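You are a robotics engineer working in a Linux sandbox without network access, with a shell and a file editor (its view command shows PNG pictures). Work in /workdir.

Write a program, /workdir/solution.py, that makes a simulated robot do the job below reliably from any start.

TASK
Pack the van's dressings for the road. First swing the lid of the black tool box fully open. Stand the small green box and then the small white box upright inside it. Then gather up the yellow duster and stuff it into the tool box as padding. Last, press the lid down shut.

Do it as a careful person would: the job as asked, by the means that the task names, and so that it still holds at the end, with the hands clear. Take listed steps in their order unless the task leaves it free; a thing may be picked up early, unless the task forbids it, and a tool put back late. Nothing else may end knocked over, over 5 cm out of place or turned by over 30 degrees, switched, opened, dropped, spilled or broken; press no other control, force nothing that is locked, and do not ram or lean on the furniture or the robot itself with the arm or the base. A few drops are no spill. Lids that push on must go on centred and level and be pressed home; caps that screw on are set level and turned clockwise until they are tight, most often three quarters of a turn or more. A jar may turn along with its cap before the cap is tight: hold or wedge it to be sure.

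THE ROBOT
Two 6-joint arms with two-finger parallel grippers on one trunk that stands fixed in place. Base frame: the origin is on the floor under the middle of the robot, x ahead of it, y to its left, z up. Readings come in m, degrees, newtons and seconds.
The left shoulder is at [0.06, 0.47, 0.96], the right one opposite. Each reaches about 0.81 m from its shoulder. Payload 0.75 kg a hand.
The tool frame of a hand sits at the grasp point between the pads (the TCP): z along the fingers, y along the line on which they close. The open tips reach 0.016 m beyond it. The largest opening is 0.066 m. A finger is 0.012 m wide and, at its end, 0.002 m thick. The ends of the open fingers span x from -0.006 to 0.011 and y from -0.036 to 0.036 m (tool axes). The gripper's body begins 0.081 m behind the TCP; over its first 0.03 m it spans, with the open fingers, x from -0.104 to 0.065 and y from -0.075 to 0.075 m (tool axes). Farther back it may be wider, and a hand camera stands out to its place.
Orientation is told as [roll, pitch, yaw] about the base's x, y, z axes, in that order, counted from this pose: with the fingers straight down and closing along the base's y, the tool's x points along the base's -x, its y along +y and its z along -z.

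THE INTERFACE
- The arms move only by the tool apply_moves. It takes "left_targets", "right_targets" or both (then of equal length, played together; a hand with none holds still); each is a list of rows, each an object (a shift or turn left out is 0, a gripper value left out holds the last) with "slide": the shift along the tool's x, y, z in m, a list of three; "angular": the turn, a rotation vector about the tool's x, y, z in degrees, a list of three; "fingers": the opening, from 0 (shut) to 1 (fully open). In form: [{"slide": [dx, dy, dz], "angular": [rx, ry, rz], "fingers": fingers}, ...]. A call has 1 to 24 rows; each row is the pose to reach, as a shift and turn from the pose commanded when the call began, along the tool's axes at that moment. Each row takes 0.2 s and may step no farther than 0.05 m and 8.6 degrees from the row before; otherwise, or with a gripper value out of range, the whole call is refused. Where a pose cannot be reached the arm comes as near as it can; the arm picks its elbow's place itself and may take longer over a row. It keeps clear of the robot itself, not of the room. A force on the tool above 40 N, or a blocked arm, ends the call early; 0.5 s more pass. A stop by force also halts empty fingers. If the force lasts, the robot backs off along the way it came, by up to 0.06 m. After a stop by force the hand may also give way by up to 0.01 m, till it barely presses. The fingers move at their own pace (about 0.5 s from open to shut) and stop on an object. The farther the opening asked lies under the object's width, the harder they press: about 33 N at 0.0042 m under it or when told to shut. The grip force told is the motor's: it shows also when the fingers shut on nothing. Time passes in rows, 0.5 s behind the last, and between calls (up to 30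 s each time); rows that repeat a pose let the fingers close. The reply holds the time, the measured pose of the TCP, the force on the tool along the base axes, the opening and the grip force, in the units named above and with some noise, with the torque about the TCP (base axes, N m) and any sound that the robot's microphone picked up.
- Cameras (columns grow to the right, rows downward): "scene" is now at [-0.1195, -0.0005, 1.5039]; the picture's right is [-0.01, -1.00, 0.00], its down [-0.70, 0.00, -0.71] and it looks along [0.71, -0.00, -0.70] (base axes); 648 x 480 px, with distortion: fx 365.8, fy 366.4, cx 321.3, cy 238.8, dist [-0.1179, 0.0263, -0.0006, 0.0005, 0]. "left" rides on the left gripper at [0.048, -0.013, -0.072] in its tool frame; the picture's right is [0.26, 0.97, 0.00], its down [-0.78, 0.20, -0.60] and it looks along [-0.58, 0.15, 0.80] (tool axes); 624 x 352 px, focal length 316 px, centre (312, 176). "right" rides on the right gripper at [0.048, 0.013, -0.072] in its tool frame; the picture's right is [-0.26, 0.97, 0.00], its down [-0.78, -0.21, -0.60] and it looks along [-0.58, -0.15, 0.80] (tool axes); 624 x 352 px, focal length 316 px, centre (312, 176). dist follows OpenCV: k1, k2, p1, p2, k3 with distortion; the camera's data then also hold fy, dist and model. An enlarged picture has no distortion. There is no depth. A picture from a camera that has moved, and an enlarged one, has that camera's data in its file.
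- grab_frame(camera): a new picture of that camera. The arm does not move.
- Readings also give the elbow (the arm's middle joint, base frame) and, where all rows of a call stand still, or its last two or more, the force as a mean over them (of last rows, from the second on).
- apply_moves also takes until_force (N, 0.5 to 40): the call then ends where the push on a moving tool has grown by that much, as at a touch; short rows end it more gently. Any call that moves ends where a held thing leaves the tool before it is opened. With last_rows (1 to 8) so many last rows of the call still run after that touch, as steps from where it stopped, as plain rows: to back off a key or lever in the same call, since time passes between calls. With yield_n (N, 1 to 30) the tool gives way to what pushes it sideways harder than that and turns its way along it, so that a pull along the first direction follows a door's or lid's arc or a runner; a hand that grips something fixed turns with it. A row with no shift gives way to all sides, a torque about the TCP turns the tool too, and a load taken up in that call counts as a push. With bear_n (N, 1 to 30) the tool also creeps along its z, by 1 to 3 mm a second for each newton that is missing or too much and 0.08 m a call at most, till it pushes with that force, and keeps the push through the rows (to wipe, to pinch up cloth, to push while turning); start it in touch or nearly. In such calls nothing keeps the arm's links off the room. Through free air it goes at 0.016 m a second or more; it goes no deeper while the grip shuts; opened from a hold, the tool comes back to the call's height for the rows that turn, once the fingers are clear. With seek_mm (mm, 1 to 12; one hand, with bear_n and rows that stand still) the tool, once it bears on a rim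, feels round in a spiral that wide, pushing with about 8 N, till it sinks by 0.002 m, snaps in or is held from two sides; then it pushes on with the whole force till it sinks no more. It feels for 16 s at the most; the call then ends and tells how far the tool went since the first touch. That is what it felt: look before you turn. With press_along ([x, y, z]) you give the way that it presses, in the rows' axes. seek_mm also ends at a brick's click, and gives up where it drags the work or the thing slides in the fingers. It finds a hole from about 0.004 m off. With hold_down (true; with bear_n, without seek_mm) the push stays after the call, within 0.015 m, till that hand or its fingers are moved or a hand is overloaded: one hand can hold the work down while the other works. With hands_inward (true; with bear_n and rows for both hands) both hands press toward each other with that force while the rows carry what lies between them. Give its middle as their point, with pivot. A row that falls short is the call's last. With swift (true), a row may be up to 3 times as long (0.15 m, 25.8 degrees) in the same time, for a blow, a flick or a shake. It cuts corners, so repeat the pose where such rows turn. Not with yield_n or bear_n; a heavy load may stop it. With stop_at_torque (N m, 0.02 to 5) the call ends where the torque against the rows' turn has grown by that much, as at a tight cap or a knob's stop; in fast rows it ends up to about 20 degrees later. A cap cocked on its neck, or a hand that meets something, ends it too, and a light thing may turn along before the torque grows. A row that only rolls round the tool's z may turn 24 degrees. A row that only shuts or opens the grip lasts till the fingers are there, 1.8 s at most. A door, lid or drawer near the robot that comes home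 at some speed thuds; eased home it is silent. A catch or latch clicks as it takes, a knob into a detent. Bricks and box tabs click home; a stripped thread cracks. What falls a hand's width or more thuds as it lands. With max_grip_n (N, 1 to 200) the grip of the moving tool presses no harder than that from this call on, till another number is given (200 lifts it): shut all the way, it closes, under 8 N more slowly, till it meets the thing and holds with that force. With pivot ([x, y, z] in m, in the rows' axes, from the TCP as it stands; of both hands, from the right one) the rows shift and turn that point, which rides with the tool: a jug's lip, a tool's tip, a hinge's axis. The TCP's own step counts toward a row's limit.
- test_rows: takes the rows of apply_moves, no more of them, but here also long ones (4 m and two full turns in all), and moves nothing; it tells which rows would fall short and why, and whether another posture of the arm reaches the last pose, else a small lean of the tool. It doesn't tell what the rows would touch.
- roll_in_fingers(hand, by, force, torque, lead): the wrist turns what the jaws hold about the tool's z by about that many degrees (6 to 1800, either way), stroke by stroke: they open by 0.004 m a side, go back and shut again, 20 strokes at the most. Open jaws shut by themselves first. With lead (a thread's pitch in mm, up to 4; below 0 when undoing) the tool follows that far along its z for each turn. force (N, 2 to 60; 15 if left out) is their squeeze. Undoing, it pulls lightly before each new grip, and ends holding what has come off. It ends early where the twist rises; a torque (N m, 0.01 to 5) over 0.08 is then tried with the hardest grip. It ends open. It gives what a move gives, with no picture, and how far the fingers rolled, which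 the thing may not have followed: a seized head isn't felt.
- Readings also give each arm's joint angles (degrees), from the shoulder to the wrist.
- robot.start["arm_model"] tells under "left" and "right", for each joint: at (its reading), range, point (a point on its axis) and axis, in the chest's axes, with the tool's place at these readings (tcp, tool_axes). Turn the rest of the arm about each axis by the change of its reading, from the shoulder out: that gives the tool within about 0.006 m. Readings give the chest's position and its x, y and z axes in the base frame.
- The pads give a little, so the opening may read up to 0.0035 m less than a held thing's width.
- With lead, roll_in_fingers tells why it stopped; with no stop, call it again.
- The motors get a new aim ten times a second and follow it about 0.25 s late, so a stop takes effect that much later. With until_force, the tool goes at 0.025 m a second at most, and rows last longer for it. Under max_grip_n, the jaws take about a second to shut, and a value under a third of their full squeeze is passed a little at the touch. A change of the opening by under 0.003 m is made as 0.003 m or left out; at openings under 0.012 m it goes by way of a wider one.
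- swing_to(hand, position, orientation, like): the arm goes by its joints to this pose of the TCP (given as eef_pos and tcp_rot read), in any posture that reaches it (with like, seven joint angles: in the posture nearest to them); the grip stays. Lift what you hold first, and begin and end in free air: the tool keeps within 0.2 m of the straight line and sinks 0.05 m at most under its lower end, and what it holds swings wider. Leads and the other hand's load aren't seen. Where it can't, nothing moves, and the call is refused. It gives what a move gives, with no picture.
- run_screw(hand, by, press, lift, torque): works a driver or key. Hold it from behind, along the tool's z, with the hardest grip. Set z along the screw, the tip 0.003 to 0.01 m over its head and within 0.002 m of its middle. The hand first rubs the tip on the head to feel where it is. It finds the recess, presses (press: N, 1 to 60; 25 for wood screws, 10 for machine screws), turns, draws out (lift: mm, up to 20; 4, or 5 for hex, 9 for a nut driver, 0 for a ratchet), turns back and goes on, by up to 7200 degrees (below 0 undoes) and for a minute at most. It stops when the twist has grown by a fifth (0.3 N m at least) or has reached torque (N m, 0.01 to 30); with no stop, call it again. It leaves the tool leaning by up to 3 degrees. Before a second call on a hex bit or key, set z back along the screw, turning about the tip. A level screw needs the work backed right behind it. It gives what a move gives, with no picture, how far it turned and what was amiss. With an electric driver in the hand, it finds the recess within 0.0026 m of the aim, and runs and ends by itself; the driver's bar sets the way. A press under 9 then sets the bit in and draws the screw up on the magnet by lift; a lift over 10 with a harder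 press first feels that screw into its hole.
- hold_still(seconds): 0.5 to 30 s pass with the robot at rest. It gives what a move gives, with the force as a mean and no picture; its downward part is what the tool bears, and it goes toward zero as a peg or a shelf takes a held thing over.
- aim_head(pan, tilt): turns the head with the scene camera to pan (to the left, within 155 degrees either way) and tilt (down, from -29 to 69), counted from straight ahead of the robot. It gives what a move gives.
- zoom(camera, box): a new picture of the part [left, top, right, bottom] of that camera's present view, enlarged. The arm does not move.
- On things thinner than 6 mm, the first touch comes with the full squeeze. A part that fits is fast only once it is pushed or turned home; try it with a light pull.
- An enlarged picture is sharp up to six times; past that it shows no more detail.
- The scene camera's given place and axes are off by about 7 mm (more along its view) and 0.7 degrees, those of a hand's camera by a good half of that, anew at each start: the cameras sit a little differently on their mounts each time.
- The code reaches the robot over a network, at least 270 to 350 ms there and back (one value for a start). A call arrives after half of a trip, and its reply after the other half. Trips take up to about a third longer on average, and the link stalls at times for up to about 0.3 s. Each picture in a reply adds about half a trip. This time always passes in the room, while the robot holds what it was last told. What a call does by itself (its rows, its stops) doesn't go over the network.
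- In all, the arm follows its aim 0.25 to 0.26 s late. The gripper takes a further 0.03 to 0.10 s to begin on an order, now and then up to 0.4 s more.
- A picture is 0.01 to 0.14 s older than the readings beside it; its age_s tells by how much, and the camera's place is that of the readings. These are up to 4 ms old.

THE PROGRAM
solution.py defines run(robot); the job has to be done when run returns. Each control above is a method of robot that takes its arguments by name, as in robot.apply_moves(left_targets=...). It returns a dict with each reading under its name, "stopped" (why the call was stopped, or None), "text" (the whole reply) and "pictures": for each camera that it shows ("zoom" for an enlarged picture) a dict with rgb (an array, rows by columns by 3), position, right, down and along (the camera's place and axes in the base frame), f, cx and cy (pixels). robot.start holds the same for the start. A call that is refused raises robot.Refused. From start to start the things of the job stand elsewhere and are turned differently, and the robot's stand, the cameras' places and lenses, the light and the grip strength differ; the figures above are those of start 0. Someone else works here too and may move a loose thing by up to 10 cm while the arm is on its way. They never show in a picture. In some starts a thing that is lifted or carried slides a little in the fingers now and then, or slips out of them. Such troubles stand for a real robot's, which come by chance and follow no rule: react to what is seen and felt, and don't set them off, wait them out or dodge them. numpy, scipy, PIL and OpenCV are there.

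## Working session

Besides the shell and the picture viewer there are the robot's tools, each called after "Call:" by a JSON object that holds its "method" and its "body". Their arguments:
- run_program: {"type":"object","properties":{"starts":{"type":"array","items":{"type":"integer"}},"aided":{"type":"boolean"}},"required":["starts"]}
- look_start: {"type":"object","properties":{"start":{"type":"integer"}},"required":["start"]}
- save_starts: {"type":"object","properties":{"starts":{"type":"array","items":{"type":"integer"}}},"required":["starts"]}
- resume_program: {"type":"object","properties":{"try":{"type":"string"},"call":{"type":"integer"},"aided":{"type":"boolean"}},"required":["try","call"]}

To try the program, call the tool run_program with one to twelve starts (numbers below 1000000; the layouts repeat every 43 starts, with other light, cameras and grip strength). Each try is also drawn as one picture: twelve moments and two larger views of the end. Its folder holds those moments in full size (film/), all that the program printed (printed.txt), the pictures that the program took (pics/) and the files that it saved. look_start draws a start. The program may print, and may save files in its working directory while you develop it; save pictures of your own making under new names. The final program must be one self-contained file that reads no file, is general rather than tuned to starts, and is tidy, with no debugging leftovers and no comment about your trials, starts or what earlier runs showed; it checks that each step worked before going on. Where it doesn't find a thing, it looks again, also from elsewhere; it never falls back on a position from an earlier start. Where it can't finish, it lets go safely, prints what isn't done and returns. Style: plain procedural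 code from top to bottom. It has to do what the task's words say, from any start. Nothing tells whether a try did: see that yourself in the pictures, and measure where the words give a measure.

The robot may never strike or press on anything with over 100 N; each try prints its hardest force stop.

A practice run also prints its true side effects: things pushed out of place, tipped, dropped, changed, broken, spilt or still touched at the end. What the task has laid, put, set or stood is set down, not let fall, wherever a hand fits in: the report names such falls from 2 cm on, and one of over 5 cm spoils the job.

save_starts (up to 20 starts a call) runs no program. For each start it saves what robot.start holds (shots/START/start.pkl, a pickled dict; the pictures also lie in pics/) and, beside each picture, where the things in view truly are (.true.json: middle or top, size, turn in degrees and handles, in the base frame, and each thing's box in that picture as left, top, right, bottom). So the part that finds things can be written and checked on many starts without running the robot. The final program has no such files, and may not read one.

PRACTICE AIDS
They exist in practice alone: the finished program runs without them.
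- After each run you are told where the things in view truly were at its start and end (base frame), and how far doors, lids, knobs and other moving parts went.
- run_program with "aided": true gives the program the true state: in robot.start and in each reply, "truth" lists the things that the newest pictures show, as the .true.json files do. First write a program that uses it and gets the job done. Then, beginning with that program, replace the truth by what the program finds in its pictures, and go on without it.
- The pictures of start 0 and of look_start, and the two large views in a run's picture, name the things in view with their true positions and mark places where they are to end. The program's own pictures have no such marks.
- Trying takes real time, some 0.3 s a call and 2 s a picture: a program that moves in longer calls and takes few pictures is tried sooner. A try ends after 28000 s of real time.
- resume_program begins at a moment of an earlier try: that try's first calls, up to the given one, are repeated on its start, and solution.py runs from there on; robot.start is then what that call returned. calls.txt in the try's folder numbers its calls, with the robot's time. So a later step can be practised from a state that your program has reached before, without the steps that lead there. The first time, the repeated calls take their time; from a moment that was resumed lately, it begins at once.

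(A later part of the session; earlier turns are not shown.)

```bash
cd /workdir && cat src/f_see.py
```

```text
# ---------------------------------------------------------------- measuring in pictures

EDGE_FACES = np.array([(a * np.eye(3)[i - 2], b * np.eye(3)[i - 1])
                       for i in range(3) for a in (-1, 1) for b in (-1, 1)])
EDGE_WAYS = np.repeat(np.eye(3), 4, 0)
MOVED = 0.12


def view_of(picture, mount=np.zeros(6)):
    """A picture with its camera's pose, set right by a shift and a turn along the camera's own axes."""
    axes = np.stack([picture[key] for key in ("right", "down", "along")], -1)
    return {**picture, "position": picture["position"] + axes @ mount[:3],
            "axes": axes @ Rotation.from_rotvec(mount[3:]).as_matrix()}


def project(view, points):
    x, y, z = np.moveaxis((np.float32(points) - np.float32(view["position"])) @ np.float32(view["axes"]), -1, 0)
    x, y = x / np.maximum(z, 0.01), y / np.maximum(z, 0.01)
    if "dist" in view:
        k1, k2, p1, p2 = map(float, view["dist"][:4])
        r = x * x + y * y
        bulge = 1 + r * (k1 + r * k2) + 2 * (p1 * y + p2 * x)
        x, y = x * bulge + p2 * r, y * bulge + p1 * r
    return float(view["cx"]) + float(view["f"]) * x, float(view["cy"]) + float(view.get("fy", view["f"])) * y


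def sample(view, image, points):
    """The image's values at points of the room; not a number where they lie outside it."""
    u, v = (np.float32(c).reshape(len(points), -1) for c in project(view, points))
    values = cv2.remap(np.asarray(image, np.float32), u, v, cv2.INTER_LINEAR, borderValue=(np.nan,) * 4)
    return values.reshape(points.shape[:-1] + image.shape[2:])


def points_behind(view, mask, count):
    """Points of the room on the lines of sight of at most that many of the marked pixels."""
    pixels = np.argwhere(mask)[::mask.sum() // count + 1, ::-1]
    slopes = (pixels - (view["cx"], view["cy"])) / view["f"]
    return view["position"] + view["axes"][:, 2] + slopes @ view["axes"][:, :2].T


def pixels_per_metre(view, point):
    return view["f"] / max((point - view["position"]) @ view["axes"][:, 2], 0.08)


def blur(image, pixels):
    return cv2.GaussianBlur(np.float32(image), (0, 0), max(pixels, 0.5))


def wipe(image, pixels):
    """The image without its dark specks and lines of up to that radius."""
    return cv2.morphologyEx(image, cv2.MORPH_CLOSE,
                            cv2.getStructuringElement(cv2.MORPH_ELLIPSE, (2 * max(round(pixels), 1) + 1,) * 2))


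def balanced(view):
    """The logarithms of red, green and blue, counted from the picture's white."""
    levels = np.log(blur(view["rgb"], 0.5) + 10)
    whiteness = levels.min(-1) - np.ptp(levels, axis=-1)
    return levels - np.median(levels[whiteness >= np.percentile(whiteness, 88)], 0)


def unlike_black(view):
    """An image that is 0 on black things and 1 on light, blue or green ones."""
    levels = balanced(view)
    colour = np.maximum(blur(levels[..., 1:].max(-1) - levels[..., 0], 1) - 0.08, 0)
    return wipe(np.clip((levels.max(-1) + 4 * colour + 1.05) / 0.7, 0, 1), 2)


def pale_yellow(view):
    red, green, blue = np.moveaxis(blur(balanced(view), 1), -1, 0)
    return (np.abs(red - green - 0.05) < 0.11) & (np.abs(green - blue - 0.6) < 0.3) & (green > -1.5)


def edge_points(view, cuboids, reach, radius=0.0, count=12):
    """For rows of cuboids with rounded edges: points just inside and just outside each edge,
    each edge's apparent length, and how many of its two faces are turned to the camera."""
    centres, frames, half = cuboids
    first, second = EDGE_FACES[:, 0], EDGE_FACES[:, 1]
    radius = np.reshape(radius, (-1, 1))
    middles, ways = (first + second) * (half - radius), EDGE_WAYS * half
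    eye = (view["position"] - centres)[:, None] @ frames - middles
    a, b = (eye * first).sum(-1, keepdims=True), (eye * second).sum(-1, keepdims=True)
    outward = np.sign(a) * (a * second - b * first) / np.hypot(a, b)
    to_room = np.swapaxes(frames, -1, -2)
    runs = np.float32(np.linspace(-0.85, 0.85, count)[:, None] * (ways @ to_room)[:, :, None])
    inner, outer = (runs + np.float32(centres[:, None] + (middles + (radius + s) * outward) @ to_room)[:, :, None]
                    for s in (-reach, reach))
    lengths = 2 * ways.sum(-1) * np.hypot(a, b)[..., 0] / np.linalg.norm(eye, axis=-1)
    return inner, outer, lengths, (a[..., 0] > 0) * 1 + (b[..., 0] > 0)


def first_hit(view, cuboids, points):
    """What part of the way to each point a ray from the camera goes before it meets the cuboid."""
    centres, frames, half = (np.float32(part) for part in cuboids)
    eye = (np.float32(view["position"]) - centres)[..., None, :] @ frames
    rays = (np.float32(points) - np.float32(view["position"])).reshape(len(points), -1, 3) @ frames + 1e-9
    middle, span = -eye / rays, half / np.abs(rays)
    enter, leave = (functools.reduce(pick, np.moveaxis(middle + s * span, -1, 0))
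                    for pick, s in ((np.maximum, -1), (np.minimum, 1)))
    return np.where((enter < leave) & (leave > 0), enter, np.inf).reshape(points.shape[:-1])


def outline_score(view, image, cuboids, reach, radius=0.0, count=12, beside=None):
    """The length of outline along which the image rises outwards, less a part of the rest."""
    inner, outer, lengths, faces = edge_points(view, cuboids, reach, radius, count)
    support = np.nan_to_num(sample(view, image, outer) - sample(view, image, inner) - 0.2)
    if beside is not None:
        support *= np.isinf(first_hit(view, (*beside[:2], beside[2] + 0.006), outer))
    return (support.mean(-1) * lengths * (faces == 1)).sum(-1)


def peaks(trials, scores, apart, count):
    """The best trials that differ from each other."""
    found = []
    for _ in range(count):
        found.append(trials[np.argmax(scores)])
        scores = np.where(np.all(np.abs(trials - found[-1]) < apart, -1), -np.inf, scores)
    return found


def refine(score, guess, spread, rounds):
    """Climb to a score's peak by drawing trials round the best ones so far."""
    rng = np.random.default_rng(0)
    shape = np.diag(spread) ** 2
    for _ in range(rounds):
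        trials = rng.multivariate_normal(guess, shape, 160)
        best = trials[np.argsort(-score(trials))[:16]]
        shape = 0.3 * shape + 0.7 * (best - guess).T @ (best - guess) / len(best)
        guess = best.mean(0)
    return guess, score(guess[None])[0]


def mount_score(view, image, reach, mounts):
    """How well the deck's outline fits a picture if the camera is off by each of these shifts and turns."""
    undo = view["axes"] @ Rotation.from_rotvec(-mounts[:, 3:]).as_matrix() @ view["axes"].T
    centres = view["position"] + apply(undo, DECK_MIDDLE - view["position"] - mounts[:, :3] @ view["axes"].T)
    return (outline_score(view, image, (centres, undo, DECK_HALF), reach, count=60)
            - 0.002 * ((mounts / MOUNT_ERROR) ** 2).sum(-1))


def camera_mount(view):
    """How the scene camera is off its given pose, from the robot's own deck."""
    mount, levels = np.zeros(6), balanced(view)
    for reach, spread in ((0.012, 1), (0.003, 0.5)):
        image = blur(levels.max(-1) - levels.min(-1) / 2, 0.6 * reach * pixels_per_metre(view, DECK_MIDDLE))
        mount = refine(functools.partial(mount_score, view, image, reach), mount, spread * MOUNT_ERROR, 25)[0]
    return mount


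def table_back(view):
    """The x of the table's far edge, where its light top ends."""
    x, y = np.meshgrid(np.arange(0.15, 1.0, 0.001), np.arange(-0.45, -0.1, 0.01), indexing="ij")
    levels = sample(view, balanced(view)[..., 1], np.stack([x, y, 0 * x + TABLE_Z], -1))
    light = np.nan_to_num(np.clip((levels + 1.3) / 0.8, 0, 1))
    top = ndimage.uniform_filter1d(light, 301, 0, mode="constant", origin=150)
    fall = np.maximum(light[:-8] - light[8:], 0) * top[:-8] ** 8
    return x[np.argmax(blur(fall, 2).sum(1)), 0]


def box_cuboids(trials):
    """Tub and lid of tool boxes given as rows of (x, y, yaw, lid angle)."""
    feet = np.column_stack([trials[:, :2], np.full(len(trials), TABLE_Z)])
    frames = turn(2, trials[:, 2])
    lids = frames @ turn(0, -trials[:, 3])
    tub, lid = (np.array([*(BOX_HALF + 0.0015), height / 2]) for height in (BOX_HEIGHT, LID_DEPTH + 0.003))
    return ((feet + UP * tub[2], frames, tub),
            (feet + apply(frames, HINGE) + apply(lids, [0, -HINGE[1], lid[2]]), lids, lid))


def box_score(view, image, reach, trials):
    tub, lid = box_cuboids(trials)
    rise = EDGE_FACES[:, :, 2].sum(-1)
    return (outline_score(view, image, tub, reach, 0.014 * (rise <= 0), beside=lid)
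            + outline_score(view, image, lid, reach, 0.012 * (rise >= 0), beside=tub)
            - np.abs(trials[:, 3] - np.clip(trials[:, 3], 0, LID_OPEN + 0.05)))


def fit_box(view, trials):
    """The tool box that best fits a picture's dark outline, from rough trials, and its score."""
    scale = pixels_per_metre(view, np.array([*trials[:, :2].mean(0), TABLE_Z + BOX_HEIGHT]))
    rough, fair, fine = (functools.partial(box_score, view, blur(unlike_black(view), 0.6 * reach * scale), reach)
                         for reach in (0.022, 0.008, 0.003))
    scores = np.concatenate([rough(part) for part in np.array_split(trials, len(trials) // 2000 + 1)])
    spread = np.array([0.015, 0.015, 0.08, 0.1])
    fits = [refine(fair, guess, spread, 7) for guess in peaks(trials, scores, 5 * spread, 5)]
    return refine(fine, max(fits, key=lambda fit: fit[1])[0], 0.25 * spread, 12)


def carton_images(view, name, scale):
    """The picture with its print wiped off and the named carton's marks as a fourth colour,
    and how much the surroundings of each place look like that carton."""
    levels = balanced(view)
    plain = wipe(levels, 0.002 * scale)
    red, green, blue = np.moveaxis(levels, -1, 0)
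    paint = np.clip((np.minimum(green - red, 2 * (green - blue)) - 0.15) / 0.2, 0, 1) * (green > -2.1)
    paper = (plain[..., 1] > -1.1) & (np.ptp(plain, axis=-1) < 0.25)
    ink = np.clip((plain[..., 1] - green - 0.05) / 0.2, 0, 1) * paper
    near_paint, near_ink = np.minimum(3 * blur(paint, 0.008 * scale), 1), np.minimum(9 * blur(ink, 0.005 * scale), 1)
    if name == "green":
        near_ink *= np.minimum(3 * blur(near_paint, 0.01 * scale), 1)
        return np.dstack([plain, paint]), np.maximum(near_paint, near_ink)
    return np.dstack([plain, ink]), near_ink * blur(paper, 0.002 * scale) - near_paint


def carton_cuboids(size, trials):
    """Cartons given as rows of (x, y, z, yaw, lean about x, lean about y)."""
    return trials[:, :3], turn(0, trials[:, 4]) @ turn(1, trials[:, 5]) @ turn(2, trials[:, 3]), size / 2


def carton_likeness(view, likeness, size, trials):
    centres, frames, half = carton_cuboids(size, trials)
    inside = 0.7 * half * np.array(list(itertools.product((-1, 0, 1), repeat=3)))
    return np.nan_to_num(sample(view, likeness, centres[:, None] + inside @ np.swapaxes(frames, -1, -2))).mean(-1)


def carton_edges(view, plain, cuboids, reach):
    """How sharply a picture changes across cartons' edges; parts behind dark things count a little."""
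    inner, outer, lengths, faces = edge_points(view, cuboids, reach)
    within, inner, outer, beyond = (sample(view, plain, inner + t * (outer - inner)).reshape(-1, 12, 3, 4, 4).mean(-2)
                                    for t in (-1, 0, 1, 2))
    rise = outer - inner
    shading = np.nan_to_num(np.minimum((beyond - outer) * np.sign(rise), (inner - within) * np.sign(rise)))
    step = np.tanh(np.maximum(np.abs(rise) - 1.5 * np.maximum(shading, 0), 0)[..., :3].mean(-1) / 0.1)
    step -= outer[..., 3] * (faces == 1)[..., None]
    hidden = ~(inner[..., 1] > -1.7) | np.isnan(step)
    weights = lengths * (faces > 0)
    return (np.where(hidden, 0.3, step).mean(-1) * weights).sum(-1) / weights.sum(-1)


def carton_score(view, plain, likeness, marks, size, reach, trials):
    """How well cartons match a picture by their edges and faces, with none of their marks left beside them."""
    centres, frames, half = carton_cuboids(size, trials)
    marks = np.broadcast_to(marks, (len(trials), *marks.shape))
    on, near = (np.isfinite(first_hit(view, (centres, frames, half + more), marks)).sum(-1) for more in (reach, 0.025))
    afloat = trials[:, 2] - size[2] / 2 - ground(trials[:, 0])
    doubt = (afloat / 0.1) ** 2 + (trials[:, 4:] ** 2).sum(-1) + 0.4 * (near - on) / (near + 3)
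    return (carton_edges(view, plain, (centres, frames, half), reach)
            + carton_likeness(view, likeness, size, trials)) / 2 - doubt


def surprise(known, trials):
    """What speaks against cartons that are not where one was last known to be."""
    if known is None:
        return np.full(len(trials), MOVED)
    moved, turned = np.linalg.norm((trials - known)[:, :2], axis=-1), np.sin(trials[:, 3] - known[3])
    return np.minimum(0.035 * ((moved / 0.02) ** 2 + (turned / 0.2) ** 2), MOVED)


def fit_carton(view, name, size, last, point, span, loose):
    """The carton of that size which best fits a picture within a span of a point, its score, and the surprise.
    A loose fit lets it lean and float, as it seems to do for a hand's camera."""
    scale = pixels_per_metre(view, point)
    plain, likeness = carton_images(view, name, scale)
    marks = points_behind(view, (plain[..., 3] > 0.3) & (likeness > 0.6), 150)
    rough, fine = (functools.partial(carton_score, view, blur(plain, 0.5 * reach * scale), likeness, marks, size, reach)
                   for reach in (0.004, 0.0016))
    x, y = grid(*(middle + np.linspace(-span, span, 2 * round(span / 0.01) + 1) for middle in point[:2]))
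    places = np.column_stack([x, y, ground(x) + size[2] / 2, 0 * x, 0 * x, 0 * x])
    x, y, yaw = grid(np.linspace(-0.018, 0.018, 7), np.linspace(-0.018, 0.018, 7), rad(np.arange(0, 180, 15)))
    likely = peaks(places, carton_likeness(view, likeness, size, places), 0.03, 4) + [places[len(places) // 2]]
    trials = np.vstack([place + np.column_stack([x, y, 0 * x, yaw, 0 * x, 0 * x]) for place in likely])
    scores = rough(trials)
    guesses = peaks(trials, scores, [0.008, 0.008, 0.02, 0.3, 1, 1], 5)
    known = last and np.array([*last["centre"], np.arctan2(*last["axes"][1::-1, 0]), 0, 0])
    if last:
        guesses += [known, trials[np.argmax(scores - surprise(known, trials))]]
    spread = np.array([0.004, 0.004, 0.006 * loose, 0.1, 0.04 * loose, 0.04 * loose])
    fit = max((refine(lambda rows: fine(rows) - surprise(known, rows), guess, spread, 10) for guess in guesses),
              key=lambda fit: fit[1])[0]
    top = fit[:3] + carton_cuboids(size, fit[None])[1][0, :, 2] * size[2] / 2
    yaw = fit[3] + np.pi * (last is not None and np.cos(fit[3] - known[3]) < 0)
    carton = {"centre": top - UP * size[2] / 2, "axes": turn(2, yaw), "size": size}
    return carton, fine(fit[None])[0], surprise(known, fit[None])[0]


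# ---------------------------------------------------------------- looking

def look(job, camera):
    picture = call(job, "grab_frame", camera=camera)["pictures"][camera]
    return view_of(picture, job["mount"] * (camera == "scene"))


def zoom_on(job, point, span):
    """An enlarged scene picture round a point, which spans about that length from top to bottom."""
    whole = np.array(job["view"]["rgb"].shape[1::-1])
    half = whole / 2 * min(span * pixels_per_metre(job["view"], point) / whole[1], 1)
    middle = np.clip(project(job["view"], point), half, whole - half)
    reply = call(job, "zoom", camera="scene", box=[round(v) for v in (*(middle - half), *(middle + half))])
    return view_of(reply["pictures"]["zoom"], job["mount"])


def find_box(job):
    """Search the whole table for the tool box, turning the head if it is not in sight."""
    for pan, tilt in ((0, 50), (0, 42), (20, 50), (-20, 50)):
        call(job, "aim_head", pan=pan, tilt=tilt)
        view = job["view"] = look(job, "scene")
        job["back"] = table_back(view)
        trials = np.stack(grid(job["back"] - np.arange(0.06, 0.34, 0.03), np.arange(-0.45, 0.6, 0.03), HEADINGS,
                               [0, LID_POISED, LID_OPEN]), -1)
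        dark = sample(view, blur(unlike_black(view), 12), box_cuboids(trials)[0][0]) < 0.7
        fit, score = fit_box(view, trials[dark]) if dark.any() else (None, 0)
        if score > 0.15:
            job["box"], job["lid"] = fit[:3], fit[3]
            return
    raise Failed("the tool box is not in sight")


def see_box(job):
    """Measure the tool box and its lid anew. What stands in the box has moved along with it."""
    before = job["box"]
    near = np.linspace(-0.12, 0.12, 9)
    trials = np.stack(grid(before[0] + near, before[1] + near, before[2] + rad([-30, -15, 0, 15, 30]),
                           rad(np.arange(0, 106, 15))), -1)
    fit, score = fit_box(zoom_on(job, box_point(job["box"], 0.15 * UP), 0.68), trials)
    if score > 0.1:
        job["box"], job["lid"] = fit[:3], min(fit[3], LID_OPEN)
    else:
        find_box(job)
    for carton in job["cartons"].values():
        if in_box(before, carton["centre"]):
            carton["centre"] = box_point(job["box"], in_box_frame(before, carton["centre"]))
            carton["axes"] = turn(2, job["box"][2] - before[2]) @ carton["axes"]


def hidden_by_box(job, view, points):
    tub, lid = box_cuboids(np.array([[*job["box"], job["lid"]]]))
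    return np.minimum(first_hit(view, tub, points), first_hit(view, lid, points)) < 1


def wide_places(job):
    """Points round which a few enlarged scene pictures cover the table and the deck."""
    return ([np.array([job["back"] - TABLE_DEPTH / 2, y, TABLE_Z + 0.04]) for y in (-0.3, 0.1, 0.5)]
            + [DECK_MIDDLE + (0.1, y, 0.04) for y in (-0.18, 0.18)])


def close_places(job):
    """Points all over the table for a hand's camera, first those that the tool box hides most."""
    x, y = grid(job["back"] - np.array([0.09, 0.27]), np.arange(-0.5, 0.7, 0.16))
    points = np.stack([x, y, 0 * x + TABLE_Z + 0.04], -1)
    around = points[:, None] + np.stack(grid(*[np.linspace(-0.08, 0.08, 5)] * 2, [0]), -1)
    outside = ~in_box(job["box"], around)
    hidden = hidden_by_box(job, job["view"], around.reshape(1, -1, 3)).reshape(outside.shape)
    return list(points[np.argsort(-(hidden * (0.2 + outside)).sum(-1), kind="stable")])


def measure_carton(job, name, view, point, by_hand):
    """Note where a picture shows the carton. False if it is not plain to see that it stands there.
    A hand's camera is aimed less truly than the head's, so its answer is blended with the last one."""
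    last, size = job["cartons"].get(name), CARTONS[name]
    carton, score, doubt = fit_carton(view, name, size, last, point, 0.15 if by_hand else 0.24, by_hand)
    if score - doubt < 0.55 or not by_hand and hidden_by_box(job, view, carton_points(carton)[None]).mean() > 0.5:
        return False
    if fit_carton(view, name, size[[0, 2, 1]], None, carton["centre"], 0.05, by_hand)[1] > score + 0.03:
        return False
    if by_hand and last and (miss := np.linalg.norm(last["centre"] - carton["centre"])) < 0.025:
        carton["centre"] += (last["centre"] - carton["centre"]) * 0.006 / max(miss, 0.012)
    job["cartons"][name] = carton
    return True


def spot_carton(job, name, point):
    return measure_carton(job, name, zoom_on(job, point, 0.36), point, by_hand=False)


def find_duster(job):
    """The middle of what lies of the duster on the table or the deck, or None."""
    view = look(job, "scene")
    x, y = np.meshgrid(np.arange(0, job["back"], 0.005), np.arange(-0.6, 0.9, 0.005), indexing="ij")
    points = np.stack([x, y, ground(x)], -1)
    borne = (x > job["back"] - TABLE_DEPTH) | (x < DECK_MIDDLE[0] + DECK_HALF[0])
    cloth = (sample(view, pale_yellow(view), points) > 0.5) & borne & ~hidden_by_box(job, view, points)
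    labels, count = ndimage.label(ndimage.binary_opening(cloth, iterations=2))
    patch = max((points[labels == k + 1] for k in range(count)), key=len, default=[])
    if len(patch) < 100:
        return None
    return patch[np.argmin(np.linalg.norm(patch - patch.mean(0), axis=-1))]


def cloth_at_box(job, view):
    """Where a picture shows the duster, in the plane of the tool box's rim: low inside, and on or over the rim."""
    x, y = np.meshgrid(*(np.arange(-half - 0.05, half + 0.05, 0.004) for half in BOX_HALF), indexing="ij")
    points = box_point(job["box"], np.stack([x, y, 0 * x + BOX_HEIGHT], -1))
    rays = points - view["position"]
    inside = in_box(job["box"], points, 0.008) & in_box(job["box"], points - 0.03 * rays / rays[..., 2:], 0.008)
    cloth = ndimage.binary_opening(sample(view, pale_yellow(view), points) > 0.5)
    cloth = ndimage.binary_propagation(ndimage.binary_erosion(cloth, iterations=3), mask=cloth)
    return points[cloth & inside], points[cloth & ~inside]


def survey(job):
    call(job, "aim_head", pan=0, tilt=68)
    job["mount"] = camera_mount(look(job, "scene"))
    find_box(job)
    see_box(job)
    for name in CARTONS:
        spot_carton(job, name, wide_places(job)[0])
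```

```bash
cd /workdir && cat src/g_steps.py; cat dev/mk.sh dev/wrap.py dev/edit.py; ls dev runs | head -120
```

```text
# ---------------------------------------------------------------- getting about

def attempts(job, count, what):
    """Count the tries at a step; later ones choose their poses with more variety."""
    for attempt in range(count):
        job["variety"] = 0.003 * attempt
        yield attempt
    raise Failed(what)


def park(job, sides=SHOULDER, lid_angles=()):
    """Send arms home, clear of the lid also at angles to which it may have swung."""
    blocks = obstacles(job) + [b for angle in lid_angles for b in lid_blocks(job["box"], angle)]
    for side in sides:
        if not any(stride(job[side]["q"], HOME) < 0.01 or travel(job, side, HOME, blocks) for _ in range(4)):
            raise Failed(f"the {side} arm is held back")


def approach(job, plan, opening, alone=True, **options):
    """Bring the plan's arm to its first pose, as a rule with the other arm out of the way."""
    if not fits(job, plan):
        return False
    side = plan["side"]
    if alone:
        park(job, [OTHER[side]])
    if abs(opening - job[side]["opening"]) > 0.002:
        set_fingers(job, side, opening)
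    if not travel(job, side, joints_for(side, *plan["poses"][0]), **options):
        return False
    settle(job, side)
    return True


def shift_box(job, distance):
    plan = plan_box_shift(job, distance)
    if approach(job, plan, 0.0):
        slide_through(job, plan["side"], plan["poses"][1:], 0.008)
        back = shifted(plan["poses"][-1], (-0.035 * np.sign(distance), 0, 0))
        slide_through(job, plan["side"], [back, shifted(back, 0.05 * UP)])
        job["box"][0] += distance
    park(job)
    see_box(job)


# ---------------------------------------------------------------- opening the lid

def lid_overlap(job):
    """How far the fully open lid would reach into the pegboard."""
    corners = [(s * x, y, LID_DEPTH + z) for s in (-1, 1) for x, y, z in ((0.197, LID_REACH, 0), (0.07, 0.117, 0.033))]
    return lid_point(job["box"], LID_OPEN, corners)[:, 0].max() - job["back"] - 0.02


def open_lid(job):
    """Push the lid past its balance, and draw the box nearer if the pegboard holds the lid back."""
    for attempt in attempts(job, 6, "the lid is not fully open"):
        overlap, before = lid_overlap(job), job["box"][0]
        lacking = max(overlap, 0.11 * (LID_OPEN - job["lid"])) if overlap > -0.012 else 0
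        if job["lid"] < rad(80) or job["lid"] < rad(95) and lacking == 0:
            plan = plan_lid_push(job, np.linspace(job["lid"], max(rad(86 + 3 * attempt), job["lid"] + rad(12)), 3))
            if approach(job, plan, 0.0):
                slide_through(job, plan["side"], plan["poses"][1:], 0.014)
                slide_through(job, plan["side"], plan["poses"][::-1], 0.035)
            park(job, lid_angles=[rad(87), LID_OPEN])
            see_box(job)
        elif lacking > 0.005 and job["drawn"] < 0.04:
            shift_box(job, -lacking - 0.012)
            job["drawn"] += before - job["box"][0]
        else:
            job["lid"] = LID_OPEN
            return


# ---------------------------------------------------------------- the cartons

def views_of(job, point, count):
    """Bring a hand's camera to different places over a point, and yield a picture from each."""
    sights = []
    for _ in range(count):
        plan = plan_look(job, point, sights)
        if approach(job, plan, WIDEST):
            sights.append(plan["poses"][0][1] @ SIGHT)
            yield look(job, plan["side"])


def peer_at(job, name, point, count=1):
    """Look for a carton near a point from close by, and once more if it is off the middle of the picture."""
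    if not any(measure_carton(job, name, view, point, by_hand=True) for view in views_of(job, point, count)):
        return False
    found = job["cartons"][name]["centre"]
    return np.linalg.norm(found - point) < 0.03 or any(
        measure_carton(job, name, view, found, by_hand=True) for view in views_of(job, found, 2))


def find_carton(job, name):
    """Look for a carton where it was last seen, then everywhere: from the head, then from close by."""
    park(job)
    see_box(job)
    last = [job["cartons"][name]["centre"]] if name in job["cartons"] else []
    if not (any(spot_carton(job, name, point) or peer_at(job, name, point, 3) for point in last)
            or any(park(job) or spot_carton(job, name, point) for point in wide_places(job))
            or any(peer_at(job, name, point) for point in close_places(job))):
        raise Failed(f"the {name} box is nowhere seen standing")


def holds_carton(job, side):
    return 0.033 < grip_width(job, side) < 0.047


def line_up(job, name, pick):
    """Bring the open hand before the carton, and follow it till the hand's camera finds it where expected.
    False if it is not seen, or so far off that the grip has to be chosen anew."""
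    side, plan = pick["side"], plan_peek(job, name, pick)
    planned = expected = pick_pose(job["cartons"][name], pick)
    if not approach(job, plan, pick["opening"]):
        return False
    offset = (plan["poses"][0][0] - planned[0]) @ planned[1]
    for _ in range(3):
        if not measure_carton(job, name, look(job, side), job["cartons"][name]["centre"], by_hand=True):
            break
        pose = pick_pose(job["cartons"][name], pick)
        if np.linalg.norm(pose[0] - expected[0]) < 0.012 and pose[1][:, 1] @ expected[1][:, 1] > np.cos(rad(10)):
            return True
        if np.linalg.norm(pose[0] - planned[0]) > 0.035 or pose[1][:, 1] @ planned[1][:, 1] < np.cos(rad(20)):
            break
        expected = pose
        reach(job, side, shifted(pose, own=offset))
        settle(job, side)
    return False


def take_carton(job, name, pick):
    """Grip the carton and lift it a little."""
    if not line_up(job, name, pick):
        return False
    side, pose = pick["side"], pick_pose(job["cartons"][name], pick)
    before = shifted(pose, own=(0, 0, -0.05))
    if not reach(job, side, before):
        return False
    settle(job, side)
    if reach(job, side, shifted(pose, own=(0, 0, -0.012)), 0.008) and reach(job, side, pose, 0.008):
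        settle(job, side)
        set_fingers(job, side, 0.0, max_grip_n=12)
        if holds_carton(job, side):
            reach(job, side, shifted(pose, 0.04 * UP))
        if holds_carton(job, side):
            return True
    set_fingers(job, side, pick["opening"])
    reach(job, side, before)
    return False


def stand_carton(job, name, plan):
    """Carry the held carton to its place, set it down by feel, let go and rise.
    It stays in the hand if it comes to rest too high, on something else."""
    side, pick, pose = plan["side"], plan["pick"], plan["poses"][-1]
    balls = carton_balls(CARTONS[name])
    balls[:, :3] = (balls[:, :3] - UP * CARTONS[name][2] / 2 - pick["point"]) @ pick["held"]
    if not (approach(job, plan, 0.0, blocks=obstacles(job, [name]), load={"balls": balls, "hangs": False}, pace=0.025)
            and holds_carton(job, side)):
        return
    if all(reach(job, side, shifted(pose, height * UP), 0.012) for height in (0.06, 0.028)):
        bear(job, side, -UP, 3, 16)
        take_over(job, side)
        if pose_now(job, side)[0][2] < pose[0][2] + 0.02:
            set_fingers(job, side, RELEASE)
            job["cartons"][name] = plan["carton"]
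    reach(job, side, plan["poses"][0])


def set_down(job, name, plan):
    """Stand the held carton down; if that fails, look at the box again and choose a place anew."""
    side = plan["side"]
    for _ in attempts(job, 4, f"the {name} box cannot be set down"):
        stand_carton(job, name, plan)
        if not holds_carton(job, side):
            return
        see_box(job)
        tried = carton_top(plan["carton"])
        on_deck = plan["carton"]["centre"][2] < TABLE_Z
        tops, frames, cost = deck_spots(name, side, plan["pick"]) if on_deck else box_spots(job, name)
        cost = cost + 0.02 * (np.linalg.norm(tops - tried, axis=-1) < 0.04)
        plan = {**plan, **plan_placing(job, side, name, (tops, frames, cost), [plan["pick"]])}


def pack_carton(job, name):
    for _ in attempts(job, 8, f"the {name} box does not stand in the tool box"):
        plan = plan_transfer(job, name)
        if fits(job, plan) and take_carton(job, name, plan["pick"]):
            set_down(job, name, plan)
        find_carton(job, name)
        if in_box(job["box"], job["cartons"][name]["centre"]):
            return


# ---------------------------------------------------------------- the duster

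CLOTH = {"balls": np.array([(0, 0, -0.06, 0.035), (0, 0, -0.12, 0.04), (0, 0, -0.18, 0.035)]), "hangs": True}


def holds_cloth(job, side):
    return grip_width(job, side) > 0.0008


def take_duster(job, plan, force):
    """Press the open fingertips on the cloth, pinch up a fold and lift it till it hangs."""
    if not approach(job, plan, WIDEST):
        return False
    side, (above, touch) = plan["side"], plan["poses"][:2]
    slide_through(job, side, [shifted(touch, 0.008 * UP)])
    bear(job, side, -UP, force, 10)
    job[side]["opening"] = 0.0
    bear(job, side, -UP, force, 7, max_grip_n=200)
    take_over(job, side)
    if holds_cloth(job, side):
        slide_through(job, side, plan["poses"][2:], 0.02)
        return True
    reach(job, side, shifted(touch, 0.015 * UP))
    set_fingers(job, side, WIDEST)
    reach(job, side, above)
    return False


def lower_duster(job, plan):
    """Let the hanging cloth come to rest over the box, lower it in and let go."""
    side = plan["side"]
    for _ in attempts(job, 4, "the duster cannot be brought over the tool box"):
        if approach(job, plan, 0.0, load=CLOTH, pace=0.025):
            break
    call(job, "hold_still", seconds=1)
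    slide_through(job, side, plan["poses"][1:], 0.012)
    set_fingers(job, side, 0.03)
    slide_through(job, side, plan["poses"][-2:0:-1], 0.015)


def fetch_duster(job, point, force):
    """Carry the duster from a point into the box, with the arm that has the most room for it."""
    lifts = [plan_duster_lift(job, side, point) for side in SHOULDER]
    plans = [(lift, plan_duster_drop(job, lift["side"])) for lift in lifts if fits(job, lift)]
    if plans:
        lift, drop = max(plans, key=lambda pair: pair[0]["score"] + pair[1]["score"])
        if fits(job, drop) and take_duster(job, lift, force):
            lower_duster(job, drop)
            job["padded"] = drop["poses"][-1][0]


def check_duster(job):
    """Whether the duster is seen in the box, and a point where it hangs over the rim, if there is one."""
    point = np.array([*job.get("padded", job["box"])[:2], TABLE_Z + BOX_HEIGHT])
    seen = False
    for view in itertools.chain([zoom_on(job, point, 0.6)], views_of(job, point, 2)):
        inside, astray = cloth_at_box(job, view)
        seen |= len(inside) > 60
        if len(astray) > 12:
            return seen, astray[np.argmin(np.linalg.norm(astray - np.median(astray, 0), axis=-1))]
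    return seen, None


def tuck_in(job, point):
    plan = plan_tuck(job, point)
    if approach(job, plan, 0.0):
        slide_through(job, plan["side"], plan["poses"][1:], 0.012)
        reach(job, plan["side"], plan["poses"][0])


def pack_duster(job):
    for attempt in attempts(job, 10, "the duster is not all in the tool box"):
        park(job)
        see_box(job)
        point = find_duster(job)
        if point is not None:
            fetch_duster(job, point, min(20 + 3 * attempt, 29))
            continue
        seen, astray = check_duster(job)
        if astray is not None:
            tuck_in(job, astray)
        elif seen:
            return


# ---------------------------------------------------------------- shutting the lid

def draw_lid(job, plan):
    """Pinch the lid and turn it almost to its balance, bearing down a little so that the box stays."""
    side, poses = plan["side"], plan["poses"]
    reach(job, side, poses[1], 0.015)
    settle(job, side)
    set_fingers(job, side, 0.0, max_grip_n=20)
    way = [shifted(pose, -0.005 * UP) for pose in poses[1:4]]
    for _ in range(4):
        if grip_width(job, side) < 0.002:
            break
        slide_through(job, side, way, 0.014)
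        see_box(job)
        if abs(job["lid"] - LID_HELD) < rad(2.5):
            return True
        shift = lid_point(job["box"], LID_HELD, (0, 0.16, 0)) - lid_point(job["box"], job["lid"], (0, 0.16, 0))
        way = [shifted(tool_pose(side, job[side]["q"]), shift)]
    return False


def lower_lid(job):
    """Push the lid past its balance from behind. Where no finger fits there, one hand first draws it
    forward for the other, and leaves before it falls: a falling lid would catch on the fingers."""
    push = plan_lid_push(job, np.linspace(job["lid"], min(LID_FALLS, job["lid"] - rad(15)), 4))
    pinch = max((plan_lid_pinch(job, side) for side in SHOULDER), key=lambda plan: plan["score"])
    if push["room"] > min(0.015, pinch["room"]) or job["lid"] < rad(85):
        ready = approach(job, push, 0.0)
    elif ready := approach(job, pinch, RELEASE):
        holder = pinch["side"]
        ready = draw_lid(job, pinch)
        push = plan_lid_push(job, np.linspace(job["lid"], LID_FALLS, 3), holder)
        ready = ready and approach(job, push, 0.0, alone=False)
        set_fingers(job, holder, RELEASE)
        reach(job, holder, shifted(tool_pose(holder, job[holder]["q"]), -0.005 * UP, (0, 0, -0.06)))
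        park(job, [holder], [LID_OPEN])
    if ready:
        slide_through(job, push["side"], push["poses"][1:], 0.016)
        job["lid"] = 0.0


def press_lid(job, force):
    plan = plan_lid_press(job)
    if not approach(job, plan, 0.0):
        return False
    side, (above, touch) = plan["side"], plan["poses"]
    slide_through(job, side, [shifted(touch, 0.004 * UP)], 0.012)
    bear(job, side, -UP, force, 18)
    take_over(job, side)
    slide_through(job, side, [above])
    return job["clicked"]


def shut_lid(job):
    job["clicked"], force = False, 18
    stood = job["box"][0] + job["drawn"]
    for _ in attempts(job, 8, "the lid is not pressed shut"):
        park(job)
        see_box(job)
        if job["lid"] > rad(25):
            lower_lid(job)
        elif job["drawn"] > 0:
            shift_box(job, np.clip(stood - job["box"][0], 0, 0.05) + 0.008)
            job["drawn"] = 0
        elif press_lid(job, 10 if job["clicked"] else force):
            return
        else:
            force = 30


# ---------------------------------------------------------------- the job

def let_go(job, side):
    """Set down whatever the hand holds, right below it, and open the fingers."""
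    if job[side]["opening"] == 0 and holds_cloth(job, side):
        position, axes = pose_now(job, side)
        for _ in range(4):
            bear(job, side, -UP, 3, 24)
        take_over(job, side)
        set_fingers(job, side, RELEASE)
        slide_through(job, side, [(position, axes)])


def run(robot):
    job = {"robot": robot, "reply": robot.start, "left": {"opening": WIDEST}, "right": {"opening": WIDEST},
           "mount": np.zeros(6), "cartons": {}, "drawn": 0.0, "clicked": False, "variety": 0.0,
           "random": np.random.default_rng(0)}
    try:
        for side in SHOULDER:
            take_over(job, side)
        survey(job)
        open_lid(job)
        for name in CARTONS:
            find_carton(job, name)
        job["end"] = choose_end(job)
        for name in CARTONS:
            pack_carton(job, name)
        pack_duster(job)
        shut_lid(job)
        park(job)
    except Failed as failure:
        print("Not done:", failure)
        for side in SHOULDER:
            let_go(job, side)
#!/bin/bash
cd /workdir; cat src/[a-g]_*.py dev/dbg.py dev/wrap.py "$@" > solution.py; python3 -m pyflakes solution.py 2>/dev/null | grep -v "redefinition\|multiple imports" | head; python3 -c "import ast;ast.parse(open('solution.py').read())"
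def _wrap(name):
    f = globals()[name]
    def g(job, *a, **k):
        t = time.process_time(); r = f(job, *a, **k)
        if isinstance(r, dict): note(name, *[x for x in a if isinstance(x, str)], r.get('side'), 'room', r['room'], 'pick', r.get('pick', {}).get('room'), 'cpu %.1f' % (time.process_time() - t))
        elif name == 'cloth_at_box': note(name, len(r[0]), len(r[1]), in_box_frame(job['box'], np.median(r[1], 0)) if len(r[1]) else '')
        elif not (name in ('travel', 'reach') and r): note(name, *[x for x in a if isinstance(x, str)], '->', r)
        return r
    globals()[name] = g
for _n in 'plan_lid_push plan_lid_pinch plan_lid_press plan_box_shift plan_duster_lift plan_tuck plan_look plan_peek choose_end line_up take_carton take_duster press_lid draw_lid travel reach find_duster lid_overlap cloth_at_box measure_carton'.split(): _wrap(_n)
_take = take_carton
def take_carton(job, name, pick):
    note('TAKE', name, pick['side'], 'room', pick['room']); return _take(job, name, pick)
_stand = stand_carton
def stand_carton(job, name, plan):
    note('STAND', name, 'room', plan['room'], plan['carton']['centre']); return _stand(job, name, plan)
_lower = lower_duster
def lower_duster(job, plan):
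    note('DROP room', plan['room'], in_box_frame(job['box'], plan['poses'][-1][0])); return _lower(job, plan)
_fitc = fit_carton
def fit_carton(view, name, size, *a):
    c, s, d = _fitc(view, name, size, *a)
    note('fit', name, 'up' if size[2] > .05 else 'lying', c['centre'], '%.0f' % np.degrees(np.arctan2(c['axes'][1, 0], c['axes'][0, 0])), '%.2f %.2f' % (s, d)); return c, s, d
_fitb = fit_box
def fit_box(view, trials):
    f, s = _fitb(view, trials); note('fitbox', f[:2], '%.1f lid %.1f  %.2f' % (*np.degrees(f[2:]), s)); return f, s
_run = run
def run(robot):
    try: _run(robot)
    finally: print(*_NOTES, sep='\n')
import re
def sub(f,a,b):
    f='/workdir/src/'+f
    s=open(f).read(); assert s.count(a)==1,(f,a,s.count(a)); open(f,'w').write(s.replace(a,b))
def func(f,name,new):
    f='/workdir/src/'+f
    s=open(f).read()
    i=s.index('def '+name+'('); m=re.search(r'\n\n\n(?=\S)',s[i:]); j=i+m.start()+1 if m else len(s)
    if not new.strip(): open(f,'w').write(s[:i]+s[j+2:]); return
    open(f,'w').write(s[:i]+new.strip('\n')+'\n'+s[j:])
dev:
a.jpg
aided.py
base0.py
cloth.py
data.py
dbg.py
dusterlooks.py
edit.py
exp1.py
exp2.py
exp3.py
exp4.py
f1.py
f10.py
f11.py
f12.py
f13.py
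f14.py
f2.py
f3.py
f4.py
f5.py
f6.py
f7.py
f8.py
f9.py
kin0.py
lay.py
lidonly.py
m1.py
m2.py
m3.py
m4.py
m5.py
m6.py
m7.py
m8.py
mk.sh
noduster.py
o1.txt
o2.txt
p1.py
p10.py
p11.py
p12.py
p13.py
p14.py
p15.py
p16.py
p2.py
p3.py
p4.py
p5.py
p6.py
p7.py
p8.py
p9.py
q1.py
q2.py
q3.py
q4.py
q5.py
q6.py
rep.py
s1.jpg
s2.jpg
s3.jpg
sheet.py
showlog.py
summ.py
t1.py
t2.py
t3.py
t4.py
t5.py
t6.py
t7.py
t8.py
var_cover.py
var_cover2.py
var_ring.py
var_sharp.py
wrap.py
z1.py
z2.py

runs:
002_start1
005_start2
005_start30
005_start6
006_start30
006_start6
007_start16
008_start19
009_start30
010_start19
011_start19
011_start2
011_start6
012_start19
012_start2
013_start0
013_start16
013_start23
013_start26
013_start30
013_start31
013_start33
013_start42
013_start6
013_start8
014_start44
014_start49
014_start66
014_start73
015_start59
015_start66
015_start73
```

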